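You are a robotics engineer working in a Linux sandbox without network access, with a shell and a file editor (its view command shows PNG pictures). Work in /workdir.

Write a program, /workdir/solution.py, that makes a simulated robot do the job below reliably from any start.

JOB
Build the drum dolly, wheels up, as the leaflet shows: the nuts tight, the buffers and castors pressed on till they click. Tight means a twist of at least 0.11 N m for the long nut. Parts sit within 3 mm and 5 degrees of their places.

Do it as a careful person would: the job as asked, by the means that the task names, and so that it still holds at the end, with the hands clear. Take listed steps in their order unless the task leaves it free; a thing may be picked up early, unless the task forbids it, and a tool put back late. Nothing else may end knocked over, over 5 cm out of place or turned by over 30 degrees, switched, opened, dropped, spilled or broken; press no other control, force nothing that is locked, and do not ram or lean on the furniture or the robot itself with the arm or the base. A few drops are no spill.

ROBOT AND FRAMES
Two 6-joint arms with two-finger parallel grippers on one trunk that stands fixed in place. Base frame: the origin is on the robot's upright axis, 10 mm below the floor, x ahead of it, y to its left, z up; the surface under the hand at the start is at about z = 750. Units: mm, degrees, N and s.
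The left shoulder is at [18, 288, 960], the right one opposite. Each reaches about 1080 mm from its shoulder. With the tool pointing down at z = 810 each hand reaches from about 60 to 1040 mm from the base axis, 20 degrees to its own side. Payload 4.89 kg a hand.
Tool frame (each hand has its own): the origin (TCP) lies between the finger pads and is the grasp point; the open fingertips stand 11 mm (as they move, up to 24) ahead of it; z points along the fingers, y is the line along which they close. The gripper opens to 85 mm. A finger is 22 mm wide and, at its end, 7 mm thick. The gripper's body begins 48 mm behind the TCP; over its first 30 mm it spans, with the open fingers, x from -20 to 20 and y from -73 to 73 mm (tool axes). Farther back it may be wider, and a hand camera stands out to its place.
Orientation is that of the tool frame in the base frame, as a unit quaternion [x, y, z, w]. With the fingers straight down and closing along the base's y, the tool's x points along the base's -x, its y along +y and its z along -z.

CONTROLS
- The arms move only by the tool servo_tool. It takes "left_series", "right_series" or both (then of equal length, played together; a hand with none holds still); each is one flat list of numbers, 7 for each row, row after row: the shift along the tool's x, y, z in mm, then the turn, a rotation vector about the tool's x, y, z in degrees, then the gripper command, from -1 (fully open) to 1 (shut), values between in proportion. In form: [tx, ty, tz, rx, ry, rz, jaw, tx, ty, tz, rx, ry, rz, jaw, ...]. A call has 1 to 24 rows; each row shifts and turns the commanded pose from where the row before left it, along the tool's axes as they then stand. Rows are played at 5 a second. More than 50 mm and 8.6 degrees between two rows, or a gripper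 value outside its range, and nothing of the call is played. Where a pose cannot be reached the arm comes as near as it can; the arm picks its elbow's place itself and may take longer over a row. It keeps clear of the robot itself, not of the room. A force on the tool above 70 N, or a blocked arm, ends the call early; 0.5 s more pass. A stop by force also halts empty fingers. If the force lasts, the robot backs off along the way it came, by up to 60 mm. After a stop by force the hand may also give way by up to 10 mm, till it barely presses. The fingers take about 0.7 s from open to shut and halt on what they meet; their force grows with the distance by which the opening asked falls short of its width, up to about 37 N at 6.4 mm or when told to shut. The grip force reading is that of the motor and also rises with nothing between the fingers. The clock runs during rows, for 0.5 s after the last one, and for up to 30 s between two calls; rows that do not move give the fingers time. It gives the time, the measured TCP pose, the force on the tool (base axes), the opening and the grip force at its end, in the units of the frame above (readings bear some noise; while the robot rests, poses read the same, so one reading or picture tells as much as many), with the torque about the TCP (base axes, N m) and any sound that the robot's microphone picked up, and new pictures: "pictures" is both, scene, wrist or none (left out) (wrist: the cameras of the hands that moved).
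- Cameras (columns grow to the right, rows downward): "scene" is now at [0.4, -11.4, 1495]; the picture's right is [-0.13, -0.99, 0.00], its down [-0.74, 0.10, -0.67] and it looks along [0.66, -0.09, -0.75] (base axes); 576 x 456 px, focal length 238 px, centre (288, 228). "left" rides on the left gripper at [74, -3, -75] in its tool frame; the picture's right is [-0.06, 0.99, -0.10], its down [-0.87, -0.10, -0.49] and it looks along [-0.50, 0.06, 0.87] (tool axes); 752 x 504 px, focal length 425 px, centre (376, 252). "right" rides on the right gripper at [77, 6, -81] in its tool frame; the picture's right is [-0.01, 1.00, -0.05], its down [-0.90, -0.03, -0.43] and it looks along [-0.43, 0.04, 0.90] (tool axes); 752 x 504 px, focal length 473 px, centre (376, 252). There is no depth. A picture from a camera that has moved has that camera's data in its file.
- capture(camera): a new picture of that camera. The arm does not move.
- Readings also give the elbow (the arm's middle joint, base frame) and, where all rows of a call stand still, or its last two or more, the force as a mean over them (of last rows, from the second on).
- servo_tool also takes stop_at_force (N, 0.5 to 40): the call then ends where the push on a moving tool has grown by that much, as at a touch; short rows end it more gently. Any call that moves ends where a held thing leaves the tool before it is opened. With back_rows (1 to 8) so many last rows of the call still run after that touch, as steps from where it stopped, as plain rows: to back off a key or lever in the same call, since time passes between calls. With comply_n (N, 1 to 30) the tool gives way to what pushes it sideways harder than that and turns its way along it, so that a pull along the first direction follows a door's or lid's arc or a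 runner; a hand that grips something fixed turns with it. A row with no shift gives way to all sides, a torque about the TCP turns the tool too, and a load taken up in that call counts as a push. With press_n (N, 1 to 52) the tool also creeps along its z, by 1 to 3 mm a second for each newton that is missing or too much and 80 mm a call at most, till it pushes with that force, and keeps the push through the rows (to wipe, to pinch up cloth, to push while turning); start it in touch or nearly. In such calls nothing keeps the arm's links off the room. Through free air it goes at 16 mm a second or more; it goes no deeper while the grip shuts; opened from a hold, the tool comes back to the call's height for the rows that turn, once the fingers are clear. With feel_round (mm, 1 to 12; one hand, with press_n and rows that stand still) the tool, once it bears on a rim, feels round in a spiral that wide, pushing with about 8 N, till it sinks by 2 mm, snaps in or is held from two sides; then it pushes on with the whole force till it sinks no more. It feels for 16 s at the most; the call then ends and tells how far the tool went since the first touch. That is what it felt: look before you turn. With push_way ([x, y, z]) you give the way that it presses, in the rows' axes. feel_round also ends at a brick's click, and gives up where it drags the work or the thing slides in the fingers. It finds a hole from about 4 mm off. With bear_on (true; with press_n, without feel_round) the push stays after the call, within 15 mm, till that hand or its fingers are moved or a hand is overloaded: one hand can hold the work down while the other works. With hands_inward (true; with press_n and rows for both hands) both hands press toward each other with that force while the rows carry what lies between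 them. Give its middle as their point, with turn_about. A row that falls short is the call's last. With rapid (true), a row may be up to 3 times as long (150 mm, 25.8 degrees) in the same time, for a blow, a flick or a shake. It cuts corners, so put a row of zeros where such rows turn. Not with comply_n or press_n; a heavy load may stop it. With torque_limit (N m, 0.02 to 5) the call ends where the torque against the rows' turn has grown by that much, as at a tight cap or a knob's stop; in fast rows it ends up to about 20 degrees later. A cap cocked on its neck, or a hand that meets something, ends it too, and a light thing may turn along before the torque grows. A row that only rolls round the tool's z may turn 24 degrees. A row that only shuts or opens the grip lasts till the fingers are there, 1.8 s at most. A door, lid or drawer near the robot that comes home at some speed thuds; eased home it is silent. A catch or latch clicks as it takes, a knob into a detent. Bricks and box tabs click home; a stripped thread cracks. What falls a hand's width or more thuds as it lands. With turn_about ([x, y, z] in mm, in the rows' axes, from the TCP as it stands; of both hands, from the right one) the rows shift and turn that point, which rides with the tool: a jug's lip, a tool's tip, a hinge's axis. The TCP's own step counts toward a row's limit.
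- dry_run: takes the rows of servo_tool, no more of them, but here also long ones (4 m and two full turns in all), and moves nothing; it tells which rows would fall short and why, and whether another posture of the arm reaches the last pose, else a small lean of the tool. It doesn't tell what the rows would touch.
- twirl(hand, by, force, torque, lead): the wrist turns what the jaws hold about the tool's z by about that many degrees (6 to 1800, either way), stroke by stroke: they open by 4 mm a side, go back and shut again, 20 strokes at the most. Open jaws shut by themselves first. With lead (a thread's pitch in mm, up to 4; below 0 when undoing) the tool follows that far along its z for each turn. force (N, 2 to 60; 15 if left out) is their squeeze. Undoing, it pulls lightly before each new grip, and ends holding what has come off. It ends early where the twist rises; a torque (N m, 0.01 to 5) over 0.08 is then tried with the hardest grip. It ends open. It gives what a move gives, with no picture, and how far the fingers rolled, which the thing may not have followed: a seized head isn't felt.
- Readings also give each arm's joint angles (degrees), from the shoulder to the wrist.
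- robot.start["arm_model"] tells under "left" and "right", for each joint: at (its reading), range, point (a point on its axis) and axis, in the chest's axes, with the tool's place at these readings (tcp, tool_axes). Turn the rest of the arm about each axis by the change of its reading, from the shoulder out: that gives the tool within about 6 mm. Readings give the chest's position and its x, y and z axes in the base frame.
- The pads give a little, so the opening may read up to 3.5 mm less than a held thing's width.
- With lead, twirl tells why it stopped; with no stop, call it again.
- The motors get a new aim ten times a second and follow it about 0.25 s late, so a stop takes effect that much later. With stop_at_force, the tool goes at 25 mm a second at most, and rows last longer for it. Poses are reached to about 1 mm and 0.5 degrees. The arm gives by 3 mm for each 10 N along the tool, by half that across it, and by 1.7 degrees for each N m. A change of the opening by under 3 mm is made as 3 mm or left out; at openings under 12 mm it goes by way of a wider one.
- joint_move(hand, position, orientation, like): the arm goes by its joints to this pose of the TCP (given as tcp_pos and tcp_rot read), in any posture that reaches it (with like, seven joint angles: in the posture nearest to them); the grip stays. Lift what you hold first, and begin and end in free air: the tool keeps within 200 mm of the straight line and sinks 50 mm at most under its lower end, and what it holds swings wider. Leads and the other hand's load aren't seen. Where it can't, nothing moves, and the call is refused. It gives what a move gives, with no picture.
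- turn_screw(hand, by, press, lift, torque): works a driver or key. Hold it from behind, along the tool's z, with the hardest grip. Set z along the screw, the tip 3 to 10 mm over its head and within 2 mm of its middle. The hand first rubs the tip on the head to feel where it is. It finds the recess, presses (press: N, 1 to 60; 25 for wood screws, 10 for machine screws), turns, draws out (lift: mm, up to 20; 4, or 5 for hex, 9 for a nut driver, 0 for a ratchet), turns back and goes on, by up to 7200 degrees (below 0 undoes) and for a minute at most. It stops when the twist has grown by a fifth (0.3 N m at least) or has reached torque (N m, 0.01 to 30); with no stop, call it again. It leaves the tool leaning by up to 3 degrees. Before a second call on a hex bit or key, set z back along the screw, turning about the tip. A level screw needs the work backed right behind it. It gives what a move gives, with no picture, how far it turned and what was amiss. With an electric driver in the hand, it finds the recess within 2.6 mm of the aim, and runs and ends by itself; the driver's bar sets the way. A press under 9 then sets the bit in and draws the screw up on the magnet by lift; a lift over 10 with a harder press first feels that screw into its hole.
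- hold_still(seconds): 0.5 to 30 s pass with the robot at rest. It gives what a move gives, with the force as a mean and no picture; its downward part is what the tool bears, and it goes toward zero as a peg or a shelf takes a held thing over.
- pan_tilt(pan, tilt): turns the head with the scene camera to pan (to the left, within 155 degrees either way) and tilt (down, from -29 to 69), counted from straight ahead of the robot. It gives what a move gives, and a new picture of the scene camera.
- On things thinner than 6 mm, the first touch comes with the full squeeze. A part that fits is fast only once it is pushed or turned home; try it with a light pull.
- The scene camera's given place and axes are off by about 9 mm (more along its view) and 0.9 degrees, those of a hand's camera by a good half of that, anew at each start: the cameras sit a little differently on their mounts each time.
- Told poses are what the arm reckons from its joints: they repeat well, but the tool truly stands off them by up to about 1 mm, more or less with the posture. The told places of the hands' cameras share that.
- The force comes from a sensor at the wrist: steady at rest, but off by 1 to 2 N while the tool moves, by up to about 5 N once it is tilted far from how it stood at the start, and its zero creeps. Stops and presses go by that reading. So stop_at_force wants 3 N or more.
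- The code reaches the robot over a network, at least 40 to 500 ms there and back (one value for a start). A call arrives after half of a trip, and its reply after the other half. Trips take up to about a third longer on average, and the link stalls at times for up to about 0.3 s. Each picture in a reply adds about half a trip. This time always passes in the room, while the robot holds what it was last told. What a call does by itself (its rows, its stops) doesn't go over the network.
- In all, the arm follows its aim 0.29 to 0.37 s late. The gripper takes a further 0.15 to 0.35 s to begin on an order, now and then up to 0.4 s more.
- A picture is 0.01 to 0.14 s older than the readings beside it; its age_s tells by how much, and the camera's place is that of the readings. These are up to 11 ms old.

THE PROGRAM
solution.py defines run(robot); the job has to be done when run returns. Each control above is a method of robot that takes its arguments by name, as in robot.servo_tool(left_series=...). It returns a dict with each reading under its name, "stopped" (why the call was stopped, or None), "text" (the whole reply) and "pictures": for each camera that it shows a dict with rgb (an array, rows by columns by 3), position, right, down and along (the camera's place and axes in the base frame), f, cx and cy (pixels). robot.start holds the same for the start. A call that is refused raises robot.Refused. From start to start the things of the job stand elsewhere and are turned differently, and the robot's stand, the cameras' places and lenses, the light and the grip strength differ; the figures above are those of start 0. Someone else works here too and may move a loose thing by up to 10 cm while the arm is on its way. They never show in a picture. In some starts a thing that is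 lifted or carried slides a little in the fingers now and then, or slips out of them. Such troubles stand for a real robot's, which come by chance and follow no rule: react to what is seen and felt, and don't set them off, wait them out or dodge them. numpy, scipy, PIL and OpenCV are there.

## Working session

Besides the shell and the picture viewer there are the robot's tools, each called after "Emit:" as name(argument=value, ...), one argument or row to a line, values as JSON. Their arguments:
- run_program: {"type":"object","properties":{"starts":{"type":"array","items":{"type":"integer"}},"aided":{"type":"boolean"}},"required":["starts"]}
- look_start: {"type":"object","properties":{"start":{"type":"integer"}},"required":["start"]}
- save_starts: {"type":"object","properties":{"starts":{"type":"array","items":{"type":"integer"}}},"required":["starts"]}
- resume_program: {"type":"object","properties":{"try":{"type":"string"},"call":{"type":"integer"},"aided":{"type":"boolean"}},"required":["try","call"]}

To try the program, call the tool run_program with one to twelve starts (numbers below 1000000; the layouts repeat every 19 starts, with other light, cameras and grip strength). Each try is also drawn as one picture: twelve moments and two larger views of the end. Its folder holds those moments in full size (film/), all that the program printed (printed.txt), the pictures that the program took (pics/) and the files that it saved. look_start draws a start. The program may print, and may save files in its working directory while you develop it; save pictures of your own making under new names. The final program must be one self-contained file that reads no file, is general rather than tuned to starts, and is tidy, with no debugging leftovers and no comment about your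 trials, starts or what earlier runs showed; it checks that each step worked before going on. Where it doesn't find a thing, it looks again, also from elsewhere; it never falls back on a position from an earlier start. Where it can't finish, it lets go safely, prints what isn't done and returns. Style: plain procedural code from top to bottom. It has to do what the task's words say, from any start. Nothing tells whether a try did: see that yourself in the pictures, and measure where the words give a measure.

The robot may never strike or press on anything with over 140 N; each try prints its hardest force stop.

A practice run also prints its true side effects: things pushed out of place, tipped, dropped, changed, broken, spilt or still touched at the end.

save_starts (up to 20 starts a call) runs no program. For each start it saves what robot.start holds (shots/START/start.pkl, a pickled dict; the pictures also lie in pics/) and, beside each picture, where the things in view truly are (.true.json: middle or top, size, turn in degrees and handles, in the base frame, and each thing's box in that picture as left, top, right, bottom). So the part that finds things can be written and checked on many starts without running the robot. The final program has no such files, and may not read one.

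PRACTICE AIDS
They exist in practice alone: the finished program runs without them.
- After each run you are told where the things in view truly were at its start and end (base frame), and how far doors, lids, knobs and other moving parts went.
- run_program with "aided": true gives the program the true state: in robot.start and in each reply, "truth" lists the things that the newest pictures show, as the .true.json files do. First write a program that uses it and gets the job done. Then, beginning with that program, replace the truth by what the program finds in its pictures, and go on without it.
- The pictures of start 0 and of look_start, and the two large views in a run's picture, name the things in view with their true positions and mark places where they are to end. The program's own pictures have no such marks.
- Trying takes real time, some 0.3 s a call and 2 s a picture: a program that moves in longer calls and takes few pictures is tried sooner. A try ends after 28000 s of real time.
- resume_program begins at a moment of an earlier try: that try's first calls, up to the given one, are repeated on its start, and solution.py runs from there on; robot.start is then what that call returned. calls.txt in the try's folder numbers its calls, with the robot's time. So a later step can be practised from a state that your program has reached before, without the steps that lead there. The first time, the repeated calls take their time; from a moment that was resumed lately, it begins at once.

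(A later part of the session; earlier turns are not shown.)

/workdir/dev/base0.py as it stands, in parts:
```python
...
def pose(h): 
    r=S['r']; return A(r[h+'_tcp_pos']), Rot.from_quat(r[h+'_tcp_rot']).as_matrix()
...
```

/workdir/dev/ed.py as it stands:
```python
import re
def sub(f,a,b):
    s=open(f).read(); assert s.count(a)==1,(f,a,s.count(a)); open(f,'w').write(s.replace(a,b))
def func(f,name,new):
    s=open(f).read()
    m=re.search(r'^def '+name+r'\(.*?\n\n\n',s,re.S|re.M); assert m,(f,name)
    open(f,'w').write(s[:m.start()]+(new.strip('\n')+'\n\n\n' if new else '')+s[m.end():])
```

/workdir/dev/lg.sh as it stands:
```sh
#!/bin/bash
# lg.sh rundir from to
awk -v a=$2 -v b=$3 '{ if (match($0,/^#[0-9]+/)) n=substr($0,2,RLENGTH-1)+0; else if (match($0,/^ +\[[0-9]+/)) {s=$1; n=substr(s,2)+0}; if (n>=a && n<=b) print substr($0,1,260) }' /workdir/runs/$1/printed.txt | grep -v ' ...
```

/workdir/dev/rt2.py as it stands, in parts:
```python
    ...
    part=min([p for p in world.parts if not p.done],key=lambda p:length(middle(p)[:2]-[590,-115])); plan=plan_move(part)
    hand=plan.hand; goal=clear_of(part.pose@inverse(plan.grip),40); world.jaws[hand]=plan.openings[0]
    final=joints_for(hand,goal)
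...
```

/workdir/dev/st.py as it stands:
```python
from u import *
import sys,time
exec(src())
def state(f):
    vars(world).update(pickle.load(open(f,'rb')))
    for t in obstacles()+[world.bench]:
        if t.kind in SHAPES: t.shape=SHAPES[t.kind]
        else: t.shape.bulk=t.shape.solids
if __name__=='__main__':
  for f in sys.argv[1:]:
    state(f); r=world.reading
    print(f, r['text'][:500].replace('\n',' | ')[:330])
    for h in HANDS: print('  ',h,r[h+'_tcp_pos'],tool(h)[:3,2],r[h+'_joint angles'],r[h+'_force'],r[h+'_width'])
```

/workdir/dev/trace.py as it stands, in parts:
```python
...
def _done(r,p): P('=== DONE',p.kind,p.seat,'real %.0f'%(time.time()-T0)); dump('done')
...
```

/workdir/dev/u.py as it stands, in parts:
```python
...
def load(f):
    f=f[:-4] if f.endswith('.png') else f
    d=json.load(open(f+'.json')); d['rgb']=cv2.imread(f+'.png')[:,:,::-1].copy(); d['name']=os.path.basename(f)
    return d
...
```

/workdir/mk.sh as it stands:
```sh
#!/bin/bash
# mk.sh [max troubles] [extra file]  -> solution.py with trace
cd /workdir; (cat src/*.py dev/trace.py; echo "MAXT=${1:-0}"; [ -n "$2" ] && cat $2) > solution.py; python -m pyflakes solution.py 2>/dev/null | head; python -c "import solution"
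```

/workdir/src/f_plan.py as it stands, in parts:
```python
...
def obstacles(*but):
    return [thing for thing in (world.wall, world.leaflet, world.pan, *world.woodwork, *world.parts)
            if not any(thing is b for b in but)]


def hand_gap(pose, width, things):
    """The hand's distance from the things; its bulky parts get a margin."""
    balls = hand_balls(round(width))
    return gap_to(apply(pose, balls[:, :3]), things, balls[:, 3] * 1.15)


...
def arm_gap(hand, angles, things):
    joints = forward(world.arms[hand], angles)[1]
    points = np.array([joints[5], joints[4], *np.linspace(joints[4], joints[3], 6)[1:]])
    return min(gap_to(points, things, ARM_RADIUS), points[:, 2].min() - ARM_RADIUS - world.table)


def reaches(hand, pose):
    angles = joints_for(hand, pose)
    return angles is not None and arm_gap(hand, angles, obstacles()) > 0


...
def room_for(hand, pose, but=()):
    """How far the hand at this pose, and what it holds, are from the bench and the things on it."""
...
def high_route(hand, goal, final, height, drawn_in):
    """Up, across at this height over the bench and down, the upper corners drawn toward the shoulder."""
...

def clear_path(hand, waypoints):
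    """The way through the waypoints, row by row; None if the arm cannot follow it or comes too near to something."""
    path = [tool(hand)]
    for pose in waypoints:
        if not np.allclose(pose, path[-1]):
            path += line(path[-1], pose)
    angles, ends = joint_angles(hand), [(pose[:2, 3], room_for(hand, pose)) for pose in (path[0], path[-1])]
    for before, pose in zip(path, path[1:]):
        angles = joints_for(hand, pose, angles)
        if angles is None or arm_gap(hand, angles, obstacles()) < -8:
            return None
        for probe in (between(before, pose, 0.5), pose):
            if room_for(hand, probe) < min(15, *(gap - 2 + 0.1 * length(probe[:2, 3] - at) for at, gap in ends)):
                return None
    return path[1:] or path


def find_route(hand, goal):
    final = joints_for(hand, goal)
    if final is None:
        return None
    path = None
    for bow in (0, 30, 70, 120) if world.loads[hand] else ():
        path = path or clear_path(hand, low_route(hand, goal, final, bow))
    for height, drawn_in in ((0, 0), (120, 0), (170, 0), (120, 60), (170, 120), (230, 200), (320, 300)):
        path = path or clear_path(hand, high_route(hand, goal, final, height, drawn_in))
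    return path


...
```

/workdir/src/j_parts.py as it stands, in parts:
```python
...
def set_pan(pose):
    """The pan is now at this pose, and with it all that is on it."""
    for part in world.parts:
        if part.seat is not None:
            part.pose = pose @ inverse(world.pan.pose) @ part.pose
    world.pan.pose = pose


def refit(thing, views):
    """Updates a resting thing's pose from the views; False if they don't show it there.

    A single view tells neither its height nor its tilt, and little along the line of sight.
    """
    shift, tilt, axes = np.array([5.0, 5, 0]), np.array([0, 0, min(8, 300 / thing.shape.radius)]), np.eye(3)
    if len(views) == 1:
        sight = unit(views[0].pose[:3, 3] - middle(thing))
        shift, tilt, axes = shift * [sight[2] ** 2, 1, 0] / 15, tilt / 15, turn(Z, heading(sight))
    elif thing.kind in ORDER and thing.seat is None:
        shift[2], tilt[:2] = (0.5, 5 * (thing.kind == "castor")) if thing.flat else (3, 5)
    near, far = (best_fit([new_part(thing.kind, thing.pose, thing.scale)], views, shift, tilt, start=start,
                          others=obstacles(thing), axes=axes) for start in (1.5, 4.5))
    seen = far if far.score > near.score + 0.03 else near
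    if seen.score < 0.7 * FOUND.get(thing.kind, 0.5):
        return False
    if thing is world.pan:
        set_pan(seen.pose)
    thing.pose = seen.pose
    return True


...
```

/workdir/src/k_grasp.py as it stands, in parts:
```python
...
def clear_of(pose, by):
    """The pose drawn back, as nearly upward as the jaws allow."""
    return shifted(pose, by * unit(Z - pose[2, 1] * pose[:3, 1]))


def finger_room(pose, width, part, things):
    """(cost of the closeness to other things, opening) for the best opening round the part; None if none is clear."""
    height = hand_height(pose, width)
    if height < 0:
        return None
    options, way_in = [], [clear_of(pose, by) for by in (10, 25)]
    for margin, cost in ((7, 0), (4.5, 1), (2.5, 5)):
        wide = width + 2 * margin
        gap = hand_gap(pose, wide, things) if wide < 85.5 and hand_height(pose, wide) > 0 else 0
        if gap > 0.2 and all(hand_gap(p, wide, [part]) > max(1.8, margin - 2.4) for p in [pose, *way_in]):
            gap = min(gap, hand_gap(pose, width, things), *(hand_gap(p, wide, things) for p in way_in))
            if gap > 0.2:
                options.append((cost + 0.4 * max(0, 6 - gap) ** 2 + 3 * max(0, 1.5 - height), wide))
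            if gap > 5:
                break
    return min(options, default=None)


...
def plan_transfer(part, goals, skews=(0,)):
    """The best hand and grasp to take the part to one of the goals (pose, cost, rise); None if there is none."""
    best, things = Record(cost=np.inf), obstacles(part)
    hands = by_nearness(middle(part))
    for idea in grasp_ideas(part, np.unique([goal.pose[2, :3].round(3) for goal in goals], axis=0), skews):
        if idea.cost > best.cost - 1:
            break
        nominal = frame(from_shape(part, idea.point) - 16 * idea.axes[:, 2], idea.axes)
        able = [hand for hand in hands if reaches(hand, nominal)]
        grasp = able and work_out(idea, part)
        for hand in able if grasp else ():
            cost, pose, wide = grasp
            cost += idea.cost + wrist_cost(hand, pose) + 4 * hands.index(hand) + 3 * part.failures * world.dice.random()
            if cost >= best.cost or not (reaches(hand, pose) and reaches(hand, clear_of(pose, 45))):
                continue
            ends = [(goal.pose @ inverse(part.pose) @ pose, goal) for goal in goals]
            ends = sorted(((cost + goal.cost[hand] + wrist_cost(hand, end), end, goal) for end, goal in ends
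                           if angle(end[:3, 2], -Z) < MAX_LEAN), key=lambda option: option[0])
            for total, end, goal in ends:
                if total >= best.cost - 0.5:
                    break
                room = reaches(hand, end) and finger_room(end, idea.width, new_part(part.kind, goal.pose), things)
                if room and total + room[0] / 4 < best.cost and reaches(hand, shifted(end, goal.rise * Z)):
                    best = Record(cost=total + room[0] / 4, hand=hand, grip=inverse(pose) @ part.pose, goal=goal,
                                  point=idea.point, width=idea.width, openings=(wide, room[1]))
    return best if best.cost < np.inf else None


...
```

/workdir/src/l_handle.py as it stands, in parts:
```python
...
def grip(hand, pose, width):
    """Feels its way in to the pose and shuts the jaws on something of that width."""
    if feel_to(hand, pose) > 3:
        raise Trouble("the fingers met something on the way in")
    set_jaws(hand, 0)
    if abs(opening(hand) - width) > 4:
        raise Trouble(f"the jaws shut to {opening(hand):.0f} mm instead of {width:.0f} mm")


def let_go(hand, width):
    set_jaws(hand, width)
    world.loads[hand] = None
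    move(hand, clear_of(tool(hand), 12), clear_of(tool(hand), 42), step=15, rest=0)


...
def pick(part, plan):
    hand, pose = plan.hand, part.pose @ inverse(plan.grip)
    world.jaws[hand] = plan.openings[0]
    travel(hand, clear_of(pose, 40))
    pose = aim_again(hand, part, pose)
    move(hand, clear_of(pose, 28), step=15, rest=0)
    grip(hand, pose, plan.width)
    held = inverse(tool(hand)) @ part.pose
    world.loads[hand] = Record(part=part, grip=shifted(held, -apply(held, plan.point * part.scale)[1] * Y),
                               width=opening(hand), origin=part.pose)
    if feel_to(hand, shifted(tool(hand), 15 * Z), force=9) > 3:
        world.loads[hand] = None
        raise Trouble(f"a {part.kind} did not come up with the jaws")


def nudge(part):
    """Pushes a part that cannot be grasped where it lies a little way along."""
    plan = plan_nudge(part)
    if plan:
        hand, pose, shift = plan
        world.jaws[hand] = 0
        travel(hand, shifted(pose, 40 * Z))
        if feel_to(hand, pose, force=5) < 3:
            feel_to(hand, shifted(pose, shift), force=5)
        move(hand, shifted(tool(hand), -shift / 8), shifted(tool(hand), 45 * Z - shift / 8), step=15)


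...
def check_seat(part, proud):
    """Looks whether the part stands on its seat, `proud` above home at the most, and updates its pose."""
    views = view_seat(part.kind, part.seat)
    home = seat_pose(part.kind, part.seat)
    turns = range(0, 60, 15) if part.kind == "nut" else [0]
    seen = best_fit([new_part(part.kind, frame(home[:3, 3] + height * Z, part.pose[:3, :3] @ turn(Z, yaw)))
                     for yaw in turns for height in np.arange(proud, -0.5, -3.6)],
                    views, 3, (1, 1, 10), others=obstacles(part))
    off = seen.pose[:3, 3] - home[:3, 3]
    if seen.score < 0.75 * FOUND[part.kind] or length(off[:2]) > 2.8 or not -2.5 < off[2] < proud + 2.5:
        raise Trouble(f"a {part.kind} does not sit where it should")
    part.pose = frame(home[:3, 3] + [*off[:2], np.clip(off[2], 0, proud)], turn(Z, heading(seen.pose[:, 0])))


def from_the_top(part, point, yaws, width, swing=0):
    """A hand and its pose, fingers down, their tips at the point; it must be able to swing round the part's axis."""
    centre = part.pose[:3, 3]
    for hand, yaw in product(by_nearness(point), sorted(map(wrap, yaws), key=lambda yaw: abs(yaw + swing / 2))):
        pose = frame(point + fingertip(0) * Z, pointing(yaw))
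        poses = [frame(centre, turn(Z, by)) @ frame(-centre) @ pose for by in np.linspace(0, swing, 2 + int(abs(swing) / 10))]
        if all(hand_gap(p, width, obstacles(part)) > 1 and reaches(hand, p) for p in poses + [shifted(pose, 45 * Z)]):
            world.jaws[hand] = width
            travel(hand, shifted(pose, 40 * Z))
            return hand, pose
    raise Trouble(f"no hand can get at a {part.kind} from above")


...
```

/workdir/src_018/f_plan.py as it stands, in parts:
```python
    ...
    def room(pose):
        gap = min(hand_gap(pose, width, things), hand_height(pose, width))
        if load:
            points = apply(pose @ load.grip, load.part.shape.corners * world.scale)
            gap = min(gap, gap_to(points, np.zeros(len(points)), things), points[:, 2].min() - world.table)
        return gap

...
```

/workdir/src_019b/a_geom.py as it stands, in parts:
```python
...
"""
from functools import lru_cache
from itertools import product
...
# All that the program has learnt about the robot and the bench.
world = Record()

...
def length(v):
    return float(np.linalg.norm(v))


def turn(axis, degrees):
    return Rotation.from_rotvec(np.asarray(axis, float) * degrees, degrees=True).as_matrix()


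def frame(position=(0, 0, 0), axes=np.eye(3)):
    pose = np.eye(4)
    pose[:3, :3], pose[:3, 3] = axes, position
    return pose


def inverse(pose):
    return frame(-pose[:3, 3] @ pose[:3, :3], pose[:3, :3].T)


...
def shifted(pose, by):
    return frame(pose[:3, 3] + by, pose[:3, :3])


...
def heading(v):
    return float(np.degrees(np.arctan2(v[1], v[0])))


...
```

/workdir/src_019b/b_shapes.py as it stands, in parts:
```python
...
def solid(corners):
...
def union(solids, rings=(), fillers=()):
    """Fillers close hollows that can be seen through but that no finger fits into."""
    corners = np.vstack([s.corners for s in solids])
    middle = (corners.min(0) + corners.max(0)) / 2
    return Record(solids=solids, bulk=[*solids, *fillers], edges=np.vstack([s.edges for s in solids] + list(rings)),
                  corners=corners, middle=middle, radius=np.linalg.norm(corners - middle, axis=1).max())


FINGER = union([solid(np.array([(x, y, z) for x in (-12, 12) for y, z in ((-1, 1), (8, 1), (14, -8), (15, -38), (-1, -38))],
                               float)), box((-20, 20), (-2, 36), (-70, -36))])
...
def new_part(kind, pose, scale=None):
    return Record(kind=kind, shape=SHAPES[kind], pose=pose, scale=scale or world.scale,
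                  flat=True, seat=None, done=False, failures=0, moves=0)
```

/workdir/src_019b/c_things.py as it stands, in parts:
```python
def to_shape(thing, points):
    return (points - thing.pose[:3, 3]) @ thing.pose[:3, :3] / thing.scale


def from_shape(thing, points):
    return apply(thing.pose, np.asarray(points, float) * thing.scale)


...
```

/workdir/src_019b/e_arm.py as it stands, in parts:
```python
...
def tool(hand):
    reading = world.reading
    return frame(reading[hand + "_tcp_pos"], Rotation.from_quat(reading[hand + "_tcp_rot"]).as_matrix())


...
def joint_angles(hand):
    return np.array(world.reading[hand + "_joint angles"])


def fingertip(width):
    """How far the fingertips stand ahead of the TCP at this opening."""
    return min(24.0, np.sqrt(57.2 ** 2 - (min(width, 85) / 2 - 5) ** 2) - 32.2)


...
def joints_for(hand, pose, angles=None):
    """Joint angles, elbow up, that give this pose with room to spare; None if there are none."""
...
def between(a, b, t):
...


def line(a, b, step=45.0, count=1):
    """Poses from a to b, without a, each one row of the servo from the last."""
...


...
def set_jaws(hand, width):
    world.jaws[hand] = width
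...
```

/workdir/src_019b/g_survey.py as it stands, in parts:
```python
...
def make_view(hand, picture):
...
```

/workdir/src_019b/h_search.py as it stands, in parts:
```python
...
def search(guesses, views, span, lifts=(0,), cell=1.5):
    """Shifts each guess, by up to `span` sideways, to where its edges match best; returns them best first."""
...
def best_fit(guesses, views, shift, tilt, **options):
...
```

```bash
cd /workdir; cp -r src src_021; cd dev; export OMP_NUM_THREADS=1 OPENBLAS_NUM_THREADS=1; python - <<'E'
from ed import *
f='../src/j_parts.py'
sub(f,'''def refit(thing, views):
    """Updates a resting thing's pose from the views; False if they don't show it there.

    A single view tells neither its height nor its tilt, and little along the line of sight.
    """
''','''def joined(thing, riders):
    """A copy of the thing whose shape takes in the riders."""
    whole = new_part(thing.kind, thing.pose, thing.scale)
    if riders:
        whole.shape = union(thing.shape.solids + [solid(to_shape(thing, from_shape(rider, body.corners)))
                                                  for rider in riders for body in rider.shape.solids])
    return whole


def refit(thing, views):
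    """Updates a resting thing's pose from the views; False if they don't show it there.

    A single view tells neither its height nor its tilt, and little along the line of sight.
    How the round pan is turned shows best by the legs and buffers on it.
    """
''')
sub(f,'''    near, far = (best_fit([new_part(thing.kind, thing.pose, thing.scale)], views, shift, tilt, start=start,
                          others=obstacles(thing), axes=axes) for start in (1.5, 4.5))
''','''    riders = [part for part in world.parts if thing is world.pan and part.done and part.kind in ("leg", "buffer")]
    whole = joined(thing, riders)
    near, far = (best_fit([copy(whole)], views, shift, tilt, start=start, others=obstacles(thing, *riders), axes=axes)
                 for start in (1.5, 4.5))
''')
sub('../src/a_geom.py','from functools','from copy import copy\nfrom functools')
E
cat > py.py <<'E'
from st import *
import re
old={}; exec(''.join(open(f).read() for f in sorted(glob.glob('/workdir/src_021/*.py'))).replace('world = Record()',''),old); old['world']=world
def views_before(d,n,k=2):
    fs=sorted([f for f in glob.glob(d+'/pics/*.png') if int(os.path.basename(f).split('_')[0])<=n],key=lambda f:int(os.path.basename(f).split('_')[0]))[-k:]
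    out=[]
    for f in fs:
        h='left' if 'left' in f else 'right'; v=make_view(h,load(f))
        t=v.pose@inverse(world.cameras[h])
        v.screens=[Record(shape=FINGER,scale=1.0,pose=t@frame(axes=turn(Z,a))@frame((0,42.5,fingertip(85)))) for a in (0,180)]
        out.append(v)
    return out
if __name__=='__main__':
  for d in sys.argv[1:]:
    print(d)
    for f in sorted(glob.glob(d+'/w*_done.pkl'))[1::2]:
        state(f); V=views_before(d,int(f[-13:-9])); y0=heading(world.pan.pose[:,0]); row=[]
        for fn in (old['refit'],refit):
            for dy in (-1,1):
                state(f); p0=world.pan.pose; set_pan(p0@frame(axes=turn(Z,dy))); t0=time.time(); ok=fn(world.pan,V); row.append('%s %5.2f %s'%('' if ok else 'X',heading(world.pan.pose[:,0]),(world.pan.pose-p0)[:2,3].round(1)))
        print(f[-13:-9],'%.2f'%y0,' | '.join(row),'%.1fs'%(time.time()-t0))
E
python py.py ../runs/021_start22 ../runs/021_start16 ../runs/021_start32
```

```text
../runs/021_start22
0098 11.02  11.08 [-0.   0.1] |  11.08 [-0.   0.1] |  11.08 [-0.   0.1] |  11.08 [-0.   0.1] 0.1s
0144 11.18  11.14 [-0.   0.1] |  11.16 [-0.   0.1] |  11.03 [-0.1  0.2] |  11.03 [-0.1  0.2] 0.3s
0188 11.14  11.08 [-0.   0.1] |  11.21 [0.  0.1] |  11.12 [-0.4 -0.1] |  11.13 [-0.4 -0.1] 0.2s
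0234 11.13  11.06 [-0.  -0.1] |  11.12 [-0.1 -0.2] |  11.06 [-0.3  0.1] |  11.07 [-0.3  0.1] 0.2s
0405 11.08  10.95 [ 0.4 -0.4] |  11.17 [ 0.4 -0.4] |  11.02 [ 0.4 -0.4] |  11.02 [ 0.4 -0.4] 0.3s
0502 10.95  10.67 [ 0.7 -0.3] |  11.27 [ 0.7 -0.3] |  11.10 [ 0.6 -0.3] |  11.10 [ 0.6 -0.3] 0.5s
0572 10.95   9.70 [ 0.1 -0.1] |  11.93 [ 0.1 -0.1] |  10.91 [-0.  0.] |  10.91 [-0. -0.] 0.2s
0775 12.11  10.95 [0.7 0.4] |  13.19 [0.7 0.4] |  11.35 [ 0.3 -0. ] |  11.40 [ 0.3 -0. ] 0.1s
0850 11.59  10.77 [0.5 0.3] |  12.25 [0.4 0.3] |  11.08 [0.1 0.3] |  11.11 [0.1 0.3] 0.3s
0926 10.74   9.60 [-0.5  0.8] |  11.82 [-0.5  0.8] |  10.91 [-0.8  0.9] |  11.46 [-0.7  0.5] 0.2s
../runs/021_start16
0100 4.38   4.00 [0.  0.1] |   4.60 [0.  0.1] |   4.00 [0.  0.1] |   4.60 [0.  0.1] 0.1s
0217 4.32   4.35 [-0.3 -0.1] |   4.37 [-0.3 -0.1] |   4.30 [-0.2 -0.2] |   4.30 [-0.2 -0.2] 0.4s
0259 4.24   3.93 [-0.2  0.3] |   3.96 [-0.2  0.3] |   4.07 [-0.2  0.4] |   4.24 [-0.1  0.3] 0.1s
0305 4.25 X  3.25 [0. 0.] | X  5.25 [0. 0.] | X  3.25 [0. 0.] | X  5.25 [0. 0.] 0.0s
0383 4.65   4.30 [ 0.  -0.9] |   4.38 [ 0.  -0.9] |   4.46 [ 0.3 -1.4] |   4.46 [ 0.3 -1.4] 0.4s
0473 4.26   4.23 [0.1 0.2] |   4.81 [0.1 0.2] |   4.71 [0.2 0. ] |   4.71 [0.2 0. ] 0.3s
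0619 4.33   3.20 [0.4 0.2] |   5.65 [0.4 0.2] |   4.42 [0.4 0.2] |   4.48 [0.5 0.2] 0.2s
0688 3.31   2.72 [0. 0.] |   3.78 [0. 0.] |   3.95 [-0.  -0.1] |   4.36 [ 0.  -0.2] 0.3s
0845 3.22   3.13 [ 0.5 -0.1] |   4.10 [ 0.5 -0.1] |   4.23 [ 0.8 -0. ] |   4.42 [ 0.4 -0. ] 0.3s
1020 3.32 X  2.32 [0. 0.] | X  4.32 [0. 0.] | X  2.32 [0. 0.] | X  4.32 [0. 0.] 0.0s
../runs/021_start32
0100 8.53   8.57 [0.2 0.1] |   8.71 [0.2 0.1] |   8.56 [0.1 0.2] |   8.57 [0.1 0.2] 0.4s
0148 8.45   8.46 [0.  0.2] |   8.52 [0.  0.2] |   8.55 [0.1 0.4] |   8.56 [0.1 0.4] 0.3s
0192 8.59   8.33 [-0.1  0. ] |   8.30 [-0.1  0.1] |   8.63 [0.5 0.1] |   8.67 [0.5 0. ] 0.1s
0234 8.51   8.60 [-0.6  0.4] |   8.78 [-0.7  0.5] |   8.48 [-0.1  0.7] |   8.49 [-0.1  0.7] 0.2s
0314 8.59   8.34 [-0.8 -0.8] |   8.44 [-0.7 -0.7] |   8.40 [-0.8 -0.8] |   8.40 [-0.8 -0.8] 0.4s
0391 8.59   8.71 [-0.5  0.3] |   8.79 [-0.6  0.3] |   8.65 [-0.6  0.4] |   8.65 [-0.6  0.4] 0.4s
0461 8.73   7.58 [0.2 0.3] |   9.81 [0.2 0.3] |   8.42 [0.2 0.3] |   8.43 [0.2 0.3] 0.2s
0529 9.50   8.33 [0.8 0.4] |  10.53 [0.7 0.4] |   8.62 [0.7 0.4] |  10.57 [0.7 0.4] 0.1s
0610 9.07   8.32 [ 1.1 -0.7] |   9.20 [ 1.3 -0.7] |   9.35 [-1.9  0.5] |   9.42 [-1.9  0.4] 0.4s
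0726 8.81 X  7.81 [0. 0.] | X  9.81 [0. 0.] | X  7.81 [0. 0.] | X  9.81 [0. 0.] 0.0s
```

```bash
cd /workdir; ls runs/021_start16/pics | grep "^\(29\|30\)._.*png"| tr '\n' ' '; echo; ls runs/021_start32/pics | grep "^\(72\|71\|60\|61\)._.*png" | tr '\n' ' '; echo; dev/lg.sh 021_start32 598 612 | cut -c1-160;  dev/lg.sh 021_start16 300 305 | cut -c1-160
```

```text
291_left.png 295_left.png 297_left.png 300_left.png 302_left.png 304_left.png 
604_right.png 610_right.png 615_left.png 617_left.png 711_right.png 713_right.png 720_right.png 722_right.png 724_right.png 726_right.png 729_right.png 
#599 t1979    refit True 0.57 0.56 2 pan [697.2  62.6 766.5] yaw 10.1 tilt 0.0 TRUE d=[ 0.2 -0.4  0.5] dz=[0.3 0.8] yaw -81.0 tilt 0
#599 t1979    refit True 0.80 0.80 2 leg [633.5 109.4 776.3] yaw 143.6 tilt 0.0 TRUE d=[-0.5  0.4  0.3] dz=[0.6 0. ] yaw 144.0 tilt 0
#599 t1979 seated 0.49 [ 0.6  0.5 -0.1] castor [596.6 137.7 804.8] yaw 142.7 tilt 0.0 TRUE ?
#601 t1982    refit True 0.41 0.42 1 castor [596.3 137.4 804.8] yaw 142.8 tilt 0.0 TRUE d=[ 0.3  0.4 -0.2] dz=[-0.1 -0.3] yaw 143.0 tilt 0
#603 t1987 push 12 1.0s {} [594.4 139.1 864.5] F[-3.2  0.9 12. ] w0.0
#604 t1989 push 24 1.0s {} [594.2 139.1 864.3] F[-3.5  1.5 22.4] w0.0
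      [605 servo_tool t=1990.7] {'heard': 'snap'}
#605 t1991 push 36 1.0s {} [594.  139.3 863.2] F[-6.3  3.4 34.5] w0.0
#610 t1998    refit True 0.59 0.59 2 pan [697.3  62.6 766.5] yaw 9.1 tilt 0.0 TRUE d=[ 0.3 -0.4  0.5] dz=[0.3 0.8] yaw -81.0 tilt 0
#610 t1998    refit True 0.76 0.77 2 leg [633.8 109.4 776.3] yaw 143.5 tilt 0.0 TRUE d=[-0.2  0.4  0.3] dz=[0.6 0. ] yaw 144.0 tilt 0
#610 t1998 seated 0.48 [ 0.1  0.5 -1.6] castor [596.4 137.7 804.8] yaw 143.3 tilt 0.0 TRUE ?
#610 t1998 === DONE castor 1 real 2861
A castor is on.
#305 t589    refit True 0.57 0.57 2 pan [723.9 -37.7 771.6] yaw 4.2 tilt 0.0 TRUE d=[-0.1 -0.7  0.6] dz=[0.8 0.4] yaw -86.0 tilt 0
#305 t589 seated 0.70 [ 0.1  0.4 -0.7] washer [668.   11.  787.8] yaw -10.2 tilt 0.0 TRUE d=[0.  0.  0.8] dz=[0.3 0.4] yaw 83.0 tilt 0
#305 t589 === DONE washer 1 real 585
A washer is on.
```

```bash
cd /workdir; dev/lg.sh 021_start16 700 800 | cut -c1-190; echo; dev/lg.sh 021_start22 292 372 | cut -c1-190
```

```text
#701 t2036 grip [ 611.3 -264.   767.7] F[ 0.6 -0.4  0.2] w41.3 wanted [ 610.6 -264.1  767.1] 41.1
#705 t2045 load w41.3 moved [ 0.1 -0.2  0.1] turn [ 0.2 -0.  -0.2] scores 0.66 0.66 by  castor [811.8  62.6 855.2] yaw 48.3 tilt 0.2 TRUE d=[-0.2  0.6  0.2] dz=[ 0.4 -0. ] yaw 48.0 tilt 1
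#705 t2045    refit True 0.62 0.62 1 pan [723.5 -35.7 771.6] yaw 3.2 tilt 0.0 TRUE d=[ 0.5 -0.7  0.6] dz=[0.8 0.4] yaw -86.0 tilt 0
#705 t2045    refit True 0.73 0.73 1 leg [778.2  28.4 781.9] yaw 49.1 tilt 0.0 TRUE d=[0.2 0.4 0.9] dz=[0.6 0.2] yaw 49.0 tilt 0
#706 t2047 settle [800.7  77.3 859.8] F[ 1.3  1.6 -2.7] w41.3 off [ 0.  -0.3  0.2] [ 0.4 -0.1 -0.2]
#707 t2051 push 7 3.7s {} [801.   78.  837.2] F[0.5 0.9 7.1] w41.3
#708 t2053 push 7 1.2s {} [801.1  78.1 837.2] F[0.9 1.1 5.8] w41.3
#709 t2053 load w41.3 moved [-0.3  0.2 -0.3] turn [ 0.2 -0.  -0.2] scores 0.61 0.63 by  castor [810.8  65.8 812.6] yaw 48.9 tilt 0.9 TRUE d=[-0.2 -0.2  0.6] dz=[-0.1  0.4] yaw 49.0 tilt 0
#715 t2063    refit True 0.61 0.61 2 pan [723.8 -35.8 771.6] yaw 3.1 tilt 0.0 TRUE d=[ 0.8 -0.8  0.6] dz=[0.8 0.4] yaw -86.0 tilt 0
#715 t2063    refit True 0.79 0.79 2 leg [778.5  28.1 781.9] yaw 49.4 tilt 0.0 TRUE d=[0.5 0.1 0.9] dz=[0.6 0.2] yaw 49.0 tilt 0
#715 t2063 seated 0.52 [0.3 0.2 1.2] castor [810.9  65.4 813. ] yaw 48.1 tilt 0.0 TRUE ?
#718 t2072    refit True 0.44 0.44 1 castor [810.6  65.6 813. ] yaw 48.1 tilt 0.0 TRUE ?
#720 t2075 push 12 1.0s {} [813.2  67.9 872.7] F[-1.6  1.5 12.8] w0.0
#721 t2077 push 24 1.0s {} [814.   68.5 871.9] F[-1.2  3.3 23.1] w0.0
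      [722 servo_tool t=2078.7] {'heard': 'snap'}
#722 t2079 push 36 1.0s {} [813.6  68.4 871.6] F[-7.3  3.7 36.1] w0.0
#727 t2086    refit True 0.69 0.70 2 pan [723.1 -35.8 771.6] yaw 3.2 tilt 0.0 TRUE d=[ 0.1 -0.8  0.6] dz=[0.8 0.4] yaw -86.0 tilt 0
#727 t2086    refit True 0.73 0.73 2 leg [777.4  28.  781.9] yaw 49.4 tilt 0.0 TRUE d=[-0.6 -0.   0.9] dz=[0.6 0.2] yaw 49.0 tilt 0
#727 t2086 !!! TROUBLE a castor does not sit where it should last fit 0.52 ['mount_one', 'advance', 'fasten', 'check_seat']
Setback: a castor does not sit where it should
#759 t2123    refit True 0.52 0.52 9 pan [723.4 -35.6 771.6] yaw 2.6 tilt 0.0 TRUE d=[ 0.4 -0.6  0.6] dz=[0.8 0.4] yaw -86.0 tilt 0
#786 t2186 stock {'leg': 0, 'washer': 0, 'nut': 0, 'buffer': 0, 'castor': 0} [('block', np.float64(0.82)), ('strip', np.float64(0.59))]
     castor [810.  65. 811.] 0.49 | castor [ 964. -315.  754.] 0.52 | castor [ 955. -420.  754.] 0.55 | castor [ 678. -473.  754.] 0.54
#790 t2214    refit True 0.59 0.59 2 pan [723.7 -35.8 771.6] yaw 2.9 tilt 0.0 TRUE d=[ 0.7 -0.8  0.6] dz=[0.8 0.4] yaw -86.0 tilt 0
#790 t2214    refit True 0.85 0.85 2 leg [778.4  28.1 781.9] yaw 49.3 tilt 0.0 TRUE d=[0.4 0.1 0.9] dz=[0.6 0.2] yaw 49.0 tilt 0
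#790 t2214 seated 0.53 [-0.1 -0.6 -0.1] castor [810.6  64.5 811.9] yaw 47.8 tilt 0.0 TRUE ?
#793 t2223    refit True 0.41 0.42 1 castor [810.6  65.6 811.9] yaw 48.0 tilt 0.0 TRUE ?
#795 t2226 push 12 1.0s {} [811.7  68.  871.8] F[-3.   1.1 12.8] w0.0
#796 t2228 push 24 1.0s {} [811.7  68.  871.7] F[-5.7  2.3 23.6] w0.0
#797 t2230 push 36 1.0s {} [811.7  67.9 871.7] F[-8.2  3.3 36.5] w0.0
#798 t2231 push 46 1.0s {} [811.7  67.9 871.6] F[-10.4   4.6  46.9] w0.0
#799 t2233 push 52 1.0s {} [811.7  67.9 871.6] F[-11.7   4.6  52.1] w0.0
#800 t2235 push 52 1.0s {} [811.7  67.9 871.6] F[-12.1   4.6  52. ] w0.0

#294 t758    refit True 0.67 0.67 2 nut [598.1 129.5 749.2] yaw -60.2 tilt 89.8 TRUE d=[-0.9 -0.5  0.2] dz=[-0.1  0.6] yaw -150.0 tilt 90
#294 t758    bore 1 -1.5
#294 t758    bore -1 0.0
#294 t758 inspect nut [598.1 129.5 749.2] yaw -60.2 tilt 89.8 TRUE d=[-0.9 -0.5  0.2] dz=[-0.1  0.6] yaw -150.0 tilt 90
#294 t758 plan left seat 2 yaw 60 cost 14.4 lean 45 width 19.0 [33. 33.] point in tool [ 8.  0. 17.]
#296 t761    refit True 0.74 0.74 1 nut [598.1 129.5 749.2] yaw -60.1 tilt 89.8 TRUE d=[-0.9 -0.5  0.2] dz=[-0.1  0.6] yaw -150.0 tilt 90
#299 t766 grip [591.2 126.1 765.7] F[-1.  -2.   1.2] w19.2 wanted [590.9 125.3 766.9] 19.0
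      [300 servo_tool t=767.3] {'stopped': 'stopped in row 4 (left hand): the held thing left the tool; the commanded pose is now the measured one'}
#303 t775 !!! TROUBLE a nut slipped out of the jaws last fit 0.74 ['mount_one', 'advance', 'thread_on', 'measure_load']
Setback: a nut slipped out of the jaws
#337 t819    refit True 0.57 0.57 10 pan [651.6 -49.5 769.8] yaw 11.1 tilt 0.0 TRUE d=[-0.4 -0.5 -0.2] dz=[-0.5 -0. ] yaw -79.0 tilt 0
#362 t873 stock {'leg': 0, 'washer': 0, 'nut': 0, 'buffer': 0, 'castor': 0} [('block', np.float64(0.85)), ('strip', np.float64(0.74))]
     buffer [ 861. -487.  750.] 0.80 | buffer [ 508. -349.  750.] 0.77 | buffer [891. 308. 750.] 0.80 | buffer [ 562. -535.  751.] 0.75 | castor [ 652. -451.  753.] 0.54 | castor [ 774. -540
#367 t897    refit True 0.70 0.70 2 nut [803.3 263.7 748.8] yaw 170.6 tilt 90.0 TRUE d=[-0.7 -0.3 -0.2] dz=[0.5 0. ] yaw -99.0 tilt 90
#367 t897    bore 1 2.9
#367 t897    bore -1 0.0
#367 t897 inspect nut [803.3 263.7 748.8] yaw 170.6 tilt 90.0 TRUE d=[-0.7 -0.3 -0.2] dz=[0.5 0. ] yaw -99.0 tilt 90
#367 t897 plan left seat 3 yaw -60 cost 15.6 lean 45 width 19.0 [33. 33.] point in tool [-4.   0.  21.2]
#371 t904    refit True 0.64 0.64 2 pan [651.9 -49.8 769.8] yaw 11.1 tilt 0.0 TRUE d=[-0.1 -0.8 -0.2] dz=[-0.5 -0. ] yaw -79.0 tilt 0
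#371 t904    refit True 0.75 0.75 2 leg [717.8 -94.2 779.5] yaw -33.6 tilt 0.0 TRUE d=[-0.2 -0.2 -0.5] dz=[-0.2  0.2] yaw -34.0 tilt 0
```

```bash
cd /workdir; python - <<'E'
import re,glob,numpy as np,collections
D=collections.defaultdict(list)
for f in glob.glob('runs/02[01]_*/printed.txt'):
    L=[l for l in open(f) if 'seated' in l or '=== DONE' in l]
    for a,b in zip(L,L[1:]+['']):
        m=re.search(r'seated (\S+) \[(.*?)\] (\w+)',a)
        if m:
            v=np.array(m[2].split(),float); D[m[3],'DONE' in b].append([float(m[1]),np.hypot(*v[:2]),v[2]])
for k,v in sorted(D.items()):
    v=np.array(v); print(k,len(v),'score',np.percentile(v[:,0],[0,5,50]).round(2),'xy',np.percentile(v[:,1],[50,95,100]).round(1),'z',np.percentile(v[:,2],[0,5,50,95,100]).round(1))
E
```

```text
('buffer', False) 96 score [0.69 0.7  0.74] xy [0.5 1.6 1.9] z [0.1 0.6 1.3 2.  2.1]
('buffer', True) 96 score [0.66 0.7  0.74] xy [0.5 1.9 2.7] z [-0.8 -0.5  0.1  0.8  1.2]
('castor', False) 117 score [0.39 0.45 0.51] xy [0.7 1.8 2.1] z [-1.5 -0.7  0.7  1.4  1.9]
('castor', True) 94 score [0.41 0.45 0.51] xy [0.6 1.9 2.4] z [-2.3 -1.8 -0.7  0.1  0.8]
('leg', True) 96 score [0.67 0.72 0.78] xy [0.6 1.  1.5] z [-1.  -0.7 -0.   0.7  1.1]
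('nut', False) 96 score [0.57 0.62 0.7 ] xy [0.3 0.7 1.1] z [4.9 5.9 6.8 8.6 9. ]
('nut', True) 96 score [0.57 0.62 0.72] xy [0.2 0.6 0.8] z [-1.7 -1.2 -0.4  0.5  0.8]
('washer', True) 96 score [0.7  0.74 0.78] xy [0.5 0.9 0.9] z [-1.1 -0.8 -0.1  0.5  0.7]
```

```bash
cd /workdir/dev; export OMP_NUM_THREADS=1 OPENBLAS_NUM_THREADS=1; grep -n "def joined" ../src/j_parts.py; python - <<'E'
from ed import *
sub('../src/l_handle.py','not -2.5 < off[2] < proud + 2.5','not -3.8 < off[2] < proud + 2.5')
f='../src/k_grasp.py'
sub(f,'''def finger_room(pose''','''def open_above(pose, width, things):
    """Whether the hand can go straight up once it is drawn back from the pose."""
    return all(hand_gap(shifted(clear_of(pose, 40), by * Z), width, things) > 1 for by in range(0, 90, 12))


def finger_room(pose''')
sub(f,'''        for hand in able if grasp else ():
''','''        for hand in able if grasp and open_above(*grasp[1:], things) else ():
''')
sub(f,'''                if room and total + room[0] / 4 < best.cost and reaches(hand, shifted(end, goal.rise * Z)):
''','''                if (room and total + room[0] / 4 < best.cost and reaches(hand, shifted(end, goal.rise * Z))
                        and open_above(end, room[1], things)):
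''')
f='../src/f_plan.py'
func(f,'clear_path','''
def clear_path(hand, waypoints, snug=False):
    """The way through the waypoints, row by row; None if the arm cannot follow it or comes too near to something.

    With `snug`, the hand may pass close by things straight over the way's two ends.
    """
    path = [tool(hand)]
    for pose in waypoints:
        if not np.allclose(pose, path[-1]):
            path += line(path[-1], pose)
    angles = joint_angles(hand)
    ends = [(pose[:2, 3], min(room_for(hand, pose) - 2, 0 if snug else 15)) for pose in (path[0], path[-1])]
    for before, pose in zip(path, path[1:]):
        angles = joints_for(hand, pose, angles)
        if angles is None or arm_gap(hand, angles, obstacles()) < -8:
            return None
        for probe in (between(before, pose, 0.5), pose):
            if room_for(hand, probe) < min(15, *(gap + 0.1 * length(probe[:2, 3] - at) for at, gap in ends)):
                return None
    return path[1:] or path
''')
sub(f,'''    for height, drawn_in in ((0, 0), (120, 0), (170, 0), (120, 60), (170, 120), (230, 200), (320, 300)):
        path = path or clear_path(hand, high_route(hand, goal, final, height, drawn_in))
''','''    path = path or clear_path(hand, high_route(hand, goal, final, 0, 0))
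    for snug, (height, drawn_in) in product((False, True), ((120, 0), (170, 0), (120, 60), (170, 120), (230, 200), (320, 300))):
        path = path or clear_path(hand, high_route(hand, goal, final, height, drawn_in), snug)
''')
E
cat >> rt2.py <<'E'
    print('route',bool(find_route(hand,goal)),plan.goal.seat)
E
python rt2.py ../runs/021_start28/w0846_ins.pkl ../runs/021_start28/w1037_ins.pkl ../runs/021_start28/w1175_ins.pkl | cut -c1-220; cat gp.py
```

```text
38:def joined(thing, riders):
../runs/021_start28/w0846_ins.pkl right [ 614.  -148.1  825.3] 85.2 [ 558.41 -124.31  795.14] [ 0.63  0.47 -0.62] [  4.  28.   0. 110. 140.  65.   4.] [  8.  45.   0. 135. 228.  68. 160.] 20.409126247742233
   0 0 ok
   120 0 room 24/27 10.0<15.0 castor ends [np.float64(35.3), np.float64(17.1)]
   170 0 room 26/29 7.6<15.0 castor ends [np.float64(35.3), np.float64(17.1)]
   120 60 room 24/27 10.0<15.0 castor ends [np.float64(35.3), np.float64(17.1)]
   170 120 room 26/29 7.6<15.0 castor ends [np.float64(35.3), np.float64(17.1)]
   230 200 room 29/32 9.8<15.0 castor ends [np.float64(35.3), np.float64(17.1)]
   320 300 room 33/36 10.4<15.0 castor ends [np.float64(35.3), np.float64(17.1)]
route True 3
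../runs/021_start28/w1037_ins.pkl right [ 613.3 -148.   824.8] 85.2 [ 558.39 -124.35  794.93] [ 0.63  0.47 -0.62] [  4.  28.   0. 110. 140.  65.   4.] [  8.  45.   0. 135. 228.  68. 160.] 22.053729901704678
   0 0 ok
   120 0 room 24/27 10.7<15.0 castor ends [np.float64(32.9), np.float64(17.9)]
   170 0 room 26/29 8.2<15.0 castor ends [np.float64(32.9), np.float64(17.9)]
   120 60 room 24/27 10.7<15.0 castor ends [np.float64(32.9), np.float64(17.9)]
   170 120 room 26/29 8.2<15.0 castor ends [np.float64(32.9), np.float64(17.9)]
   230 200 room 29/32 10.4<15.0 castor ends [np.float64(32.9), np.float64(17.9)]
   320 300 room 33/36 11.0<15.0 castor ends [np.float64(32.9), np.float64(17.9)]
route True 3
../runs/021_start28/w1175_ins.pkl right [ 632.3 -167.3  825.6] 85.2 [ 582.18 -136.78  797.09] [ 0.67  0.22 -0.71] [  2.  30.   0. 107. 137.  65.   2.] [ 14.  40.   0. 131. 216.  87.  -3.] 14.035189435303066
   0 0 room 9/13 -0.0<0.2 castor ends [50.0, np.float64(1.2)]
   120 0 room 13/16 -1.2<-0.8 castor ends [50.0, np.float64(1.2)]
   170 0 room 16/18 -2.7<-0.8 castor ends [50.0, np.float64(1.2)]
   120 60 room 13/16 -1.2<-0.8 castor ends [50.0, np.float64(1.2)]
   170 120 room 16/18 -2.7<-0.8 castor ends [50.0, np.float64(1.2)]
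   230 200 room 19/21 -1.8<-0.8 castor ends [50.0, np.float64(1.2)]
   320 300 room 23/25 -1.6<-0.8 castor ends [50.0, np.float64(1.2)]
route False 3
from u import *
import sys,time
exec(src())
for i in map(int,sys.argv[1:]):
    V,truth,st,mounts,sp=pickle.load(open(f'/workdir/data/c{i}.pkl','rb'))
    world.arms={h:read_arm(st,h) for h in HANDS}; world.reading=st
    vars(world).update(pickle.load(open(f'../data/w{i}.pkl','rb')))
    for t in obstacles()+[world.bench]:
        if t.kind in SHAPES: t.shape=SHAPES[t.kind]; t.moves=0; t.failures=0
        else: t.shape.bulk=t.shape.solids
    world.dice=np.random.default_rng(0); world.jaws=dict.fromkeys(HANDS,85); world.loads=dict.fromkeys(HANDS)
    print('== layout',i)
    for kind in ORDER:
        out=[]
        for n in range(10):
            try: part=next_part(kind)
            except Trouble: break
            t0=time.time(); at=middle(part)
            seats=seat_goals(part)
            try: plan=plan_move(part)
            except Trouble: plan=None
            if not plan:
                out.append('NONE@%d,%d(%.0fs)'%(at[0],at[1],time.time()-t0)); part.seat=seats[0].seat
            else:
                out.append('%s%s %.0f L%.0f%s(%.0fs)'%(plan.hand[0],plan.goal.seat if plan.goal.seat is not None else 'BENCH@%d,%d'%(at[0],at[1]),plan.cost,angle((part.pose@inverse(plan.grip))[:3,2],-Z),' y%d'%plan.goal.yaw if kind=='castor' and plan.goal.seat is not None else '',time.time()-t0))
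                part.seat=plan.goal.seat; part.pose=plan.goal.pose
            if part.seat is not None: part.pose=seat_pose(kind,part.seat); part.done=True
        print('  ',kind,' | '.join(out),flush=True)
```

```bash
cd /workdir/dev; export OMP_NUM_THREADS=1 OPENBLAS_NUM_THREADS=1; python - <<'E'
from ed import *
f='../src/l_handle.py'
sub(f,'    world.jaws[hand] = plan.openings[0]\n','    set_jaws(hand, plan.openings[0])\n')
sub(f,'        world.jaws[hand] = 0\n','        set_jaws(hand, 0)\n')
sub(f,'            world.jaws[hand] = width\n','            set_jaws(hand, width)\n')
E
sed -i 's/world.jaws\[hand\]=plan.openings\[0\]/world.jaws[hand]=world.reading[hand+"_width"]=plan.openings[0]/' rt2.py
python rt2.py ../runs/021_start28/w1175_ins.pkl | cut -c1-220
(python gp.py 0 1 2 3 4 5 6 7 8 9 > /tmp/gpa.txt 2>&1 &) ; python gp.py 10 11 12 13 14 15 16 17 18 > /tmp/gpb.txt 2>&1; sleep 20; cat /tmp/gpa.txt /tmp/gpb.txt | grep -c BENCH; cat /tmp/gpa.txt /tmp/gpb.txt | grep "NONE\|Error\|==" | tr '\n' ' '
```

```text
../runs/021_start28/w1175_ins.pkl right [ 632.3 -167.3  825.6] 56.89978871389356 [ 582.18 -136.78  797.09] [ 0.67  0.22 -0.71] [  2.  30.   0. 107. 137.  65.   2.] [ 14.  40.   0. 131. 216.  87.  -3.] 14.035189435303066
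   0 0 ok
   120 0 ok
   170 0 ok
   120 60 ok
   170 120 ok
   230 200 ok
   320 300 ok
route True 3
29
== layout 0 == layout 1 == layout 2 == layout 3 == layout 4 == layout 5 == layout 6 == layout 7 == layout 8 == layout 9 == layout 10 == layout 11 == layout 12 == layout 13 == layout 14 == layout 15 == layout 16 == layout 17 == layout 18 
```

```bash
cd /workdir; ./mk.sh 25
```

```text
(no output)
```

Emit:
run_program(
  starts=[100,101,102,103,104,105,106,107,108,109,110,111],
  aided=false,
)

```text
start 100: the program ran to its end; ended at 2208 s after 803 calls; force stops 0; side effects: none; picture: runs/022_start100/film.png
truly, at the start (base frame, mm): dolly pan middle [646.0, 92.0, 774.0], turned -80.0 degrees; dolly leg middle [639.0, 266.0, 757.0], turned 4.0 degrees; thick washer middle [726.0, 445.0, 763.0], turned 93.0 degrees; dolly leg middle [602.0, 372.0, 757.0], turned 163.0 degrees; thick washer middle [731.0, 390.0, 763.0], turned -84.0 degrees; dolly leg middle [743.0, 517.0, 757.0], turned 176.0 degrees; thick washer middle [736.0, 333.0, 763.0], turned 96.0 degrees; dolly leg middle [620.0, 444.0, 757.0], turned -3.0 degrees; thick washer middle [738.0, 275.0, 763.0], turned 73.0 degrees; long nut middle [800.0, 396.0, 753.0], turned -42.0 degrees; swivel castor middle [699.0, -225.0, 758.0], turned -147.0 degrees; round buffer middle [849.0, -229.0, 755.0], turned 96.0 degrees; long nut middle [834.0, 329.0, 753.0], turned -126.0 degrees; swivel castor middle [682.0, -114.0, 758.0], turned 12.0 degrees; round buffer middle [525.0, -315.0, 755.0], turned -19.0 degrees; long nut middle [863.0, 385.0, 753.0], turned -149.0 degrees
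truly, at the end (base frame, mm): dolly pan middle [646.0, 92.0, 774.0], turned -80.0 degrees; dolly leg middle [711.0, 46.0, 784.0], turned -36.0 degrees; thick washer middle [589.0, 133.0, 789.0], turned 89.0 degrees; dolly leg middle [600.0, 28.0, 784.0], turned -126.0 degrees; thick washer middle [605.0, 34.0, 789.0], turned -88.0 degrees; dolly leg middle [582.0, 138.0, 784.0], turned 144.0 degrees; thick washer middle [686.0, 150.0, 789.0], turned 91.0 degrees; dolly leg middle [693.0, 157.0, 784.0], turned 55.0 degrees; thick washer middle [703.0, 52.0, 789.0], turned 63.0 degrees; long nut middle [605.0, 35.0, 805.0], turned 99.0 degrees; swivel castor middle [573.0, -10.0, 812.0], turned -125.0 degrees; round buffer middle [528.0, 72.0, 783.0], turned 76.0 degrees; long nut middle [686.0, 150.0, 805.0], turned -170.0 degrees; swivel castor middle [544.0, 165.0, 812.0], turned 142.0 degrees; round buffer middle [763.0, 112.0, 783.0], turned 19.0 degrees; long nut middle [588.0, 133.0, 805.0], turned 165.0 degrees
                                                                                                                                                                                                                                                                                                                                                                                                                                                                                                                                                                                                                                                                                                                                                                                                                                                                                                                                                                                                                                                                                                                                                                                                                                                                                                                                                                                                                 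                                                                                                                                                                                                                                                                                                                                                                                                                                                                                                                                                                                                                                                                                                                                                                                                                                                                                                                                                                                                                                                                                                                                              
#803 t2208 END troubles 1 real 3446

start 101: the program ran to its end; ended at 2297 s after 804 calls; force stops 0; side effects: none; picture: runs/022_start101/film.png
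truly, at the start (base frame, mm): dolly pan middle [721.0, -35.0, 773.0], turned -81.0 degrees; dolly leg middle [624.0, 143.0, 754.0], turned 11.0 degrees; thick washer middle [796.0, 322.0, 759.0], turned -102.0 degrees; dolly leg middle [645.0, 209.0, 754.0], turned -12.0 degrees; thick washer middle [805.0, 273.0, 759.0], turned -85.0 degrees; dolly leg middle [703.0, 270.0, 754.0], turned -162.0 degrees; thick washer middle [808.0, 214.0, 759.0], turned -62.0 degrees; dolly leg middle [875.0, 195.0, 754.0], turned -90.0 degrees; thick washer middle [809.0, 163.0, 759.0], turned -79.0 degrees; long nut middle [980.0, 252.0, 750.0], turned -55.0 degrees; swivel castor middle [830.0, -443.0, 755.0], turned 144.0 degrees; round buffer middle [713.0, -345.0, 752.0], turned -87.0 degrees; long nut middle [972.0, 312.0, 750.0], turned -97.0 degrees; swivel castor middle [728.0, -256.0, 755.0], turned 92.0 degrees; round buffer middle [620.0, -408.0, 752.0], turned 94.0 degrees; long nut middle [938.0, 188.0, 750.0], turned -110.0 degrees
truly, at the end (base frame, mm): dolly pan middle [719.0, -35.0, 773.0], turned -81.0 degrees; dolly leg middle [788.0, -86.0, 784.0], turned -36.0 degrees; thick washer middle [658.0, 10.0, 789.0], turned -112.0 degrees; dolly leg middle [770.0, 34.0, 784.0], turned 54.0 degrees; thick washer middle [673.0, -96.0, 789.0], turned -90.0 degrees; dolly leg middle [668.0, -104.0, 784.0], turned -126.0 degrees; thick washer middle [764.0, 27.0, 789.0], turned -75.0 degrees; dolly leg middle [650.0, 15.0, 784.0], turned 143.0 degrees; thick washer middle [779.0, -80.0, 789.0], turned -84.0 degrees; long nut middle [674.0, -97.0, 806.0], turned 33.0 degrees; swivel castor middle [829.0, -116.0, 814.0], turned -36.0 degrees; round buffer middle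 [699.0, 92.0, 782.0], turned -82.0 degrees; long nut middle [657.0, 10.0, 806.0], turned 4.0 degrees; swivel castor middle [609.0, 45.0, 814.0], turned 144.0 degrees; round buffer middle [846.0, -16.0, 782.0], turned 163.0 degrees; long nut middle [780.0, -80.0, 806.0], turned 35.0 degrees
                                                                                                                                                                                                                                                                                                                                                                                                                                                                                                                                                                                                                                                                                                                                                                                                                                                                                                                                                                                                                                                                                                                                                                                                                                                                                                                                                                                                                                                                                                                                                                                                                                                                                                                                                                                                                                                                                                                                                                                                                                                                                                                                                                                            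                                                                                                                                                                                                                                                                                                                                                                   
#804 t2297 END troubles 0 real 3634

start 102: the program ran to its end; ended at 2154 s after 763 calls; force stops 0; side effects: none; picture: runs/022_start102/film.png
truly, at the start (base frame, mm): dolly pan middle [641.0, -109.0, 780.0], turned -81.0 degrees; dolly leg middle [592.0, 79.0, 761.0], turned 1.0 degrees; thick washer middle [732.0, 260.0, 767.0], turned -85.0 degrees; dolly leg middle [594.0, 153.0, 761.0], turned -176.0 degrees; thick washer middle [736.0, 201.0, 767.0], turned 89.0 degrees; dolly leg middle [550.0, 207.0, 761.0], turned 7.0 degrees; thick washer middle [735.0, 141.0, 767.0], turned 88.0 degrees; dolly leg middle [547.0, 296.0, 761.0], turned 23.0 degrees; thick washer middle [735.0, 84.0, 767.0], turned -96.0 degrees; long nut middle [841.0, 218.0, 758.0], turned -170.0 degrees; swivel castor middle [506.0, -366.0, 763.0], turned -110.0 degrees; round buffer middle [620.0, -319.0, 760.0], turned 139.0 degrees; long nut middle [891.0, -389.0, 758.0], turned 19.0 degrees; swivel castor middle [811.0, -503.0, 762.0], turned 71.0 degrees; round buffer middle [555.0, -459.0, 760.0], turned 46.0 degrees; long nut middle [797.0, 142.0, 758.0], turned 7.0 degrees
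truly, at the end (base frame, mm): dolly pan middle [641.0, -108.0, 780.0], turned -81.0 degrees; dolly leg middle [707.0, -157.0, 790.0], turned -36.0 degrees; thick washer middle [582.0, -64.0, 795.0], turned -94.0 degrees; dolly leg middle [592.0, -173.0, 790.0], turned -126.0 degrees; thick washer middle [685.0, -48.0, 795.0], turned 84.0 degrees; dolly leg middle [690.0, -41.0, 790.0], turned 54.0 degrees; thick washer middle [598.0, -166.0, 795.0], turned 81.0 degrees; dolly leg middle [575.0, -59.0, 790.0], turned 144.0 degrees; thick washer middle [700.0, -151.0, 795.0], turned -99.0 degrees; long nut middle [597.0, -167.0, 811.0], turned 42.0 degrees; swivel castor middle [536.0, -30.0, 819.0], turned 144.0 degrees; round buffer middle [763.0, -89.0, 788.0], turned 177.0 degrees; long nut middle [582.0, -64.0, 811.0], turned 25.0 degrees; swivel castor middle [747.0, -186.0, 819.0], turned -36.0 degrees; round buffer middle [622.0, 15.0, 788.0], turned 59.0 degrees; long nut middle [700.0, -151.0, 811.0], turned 85.0 degrees
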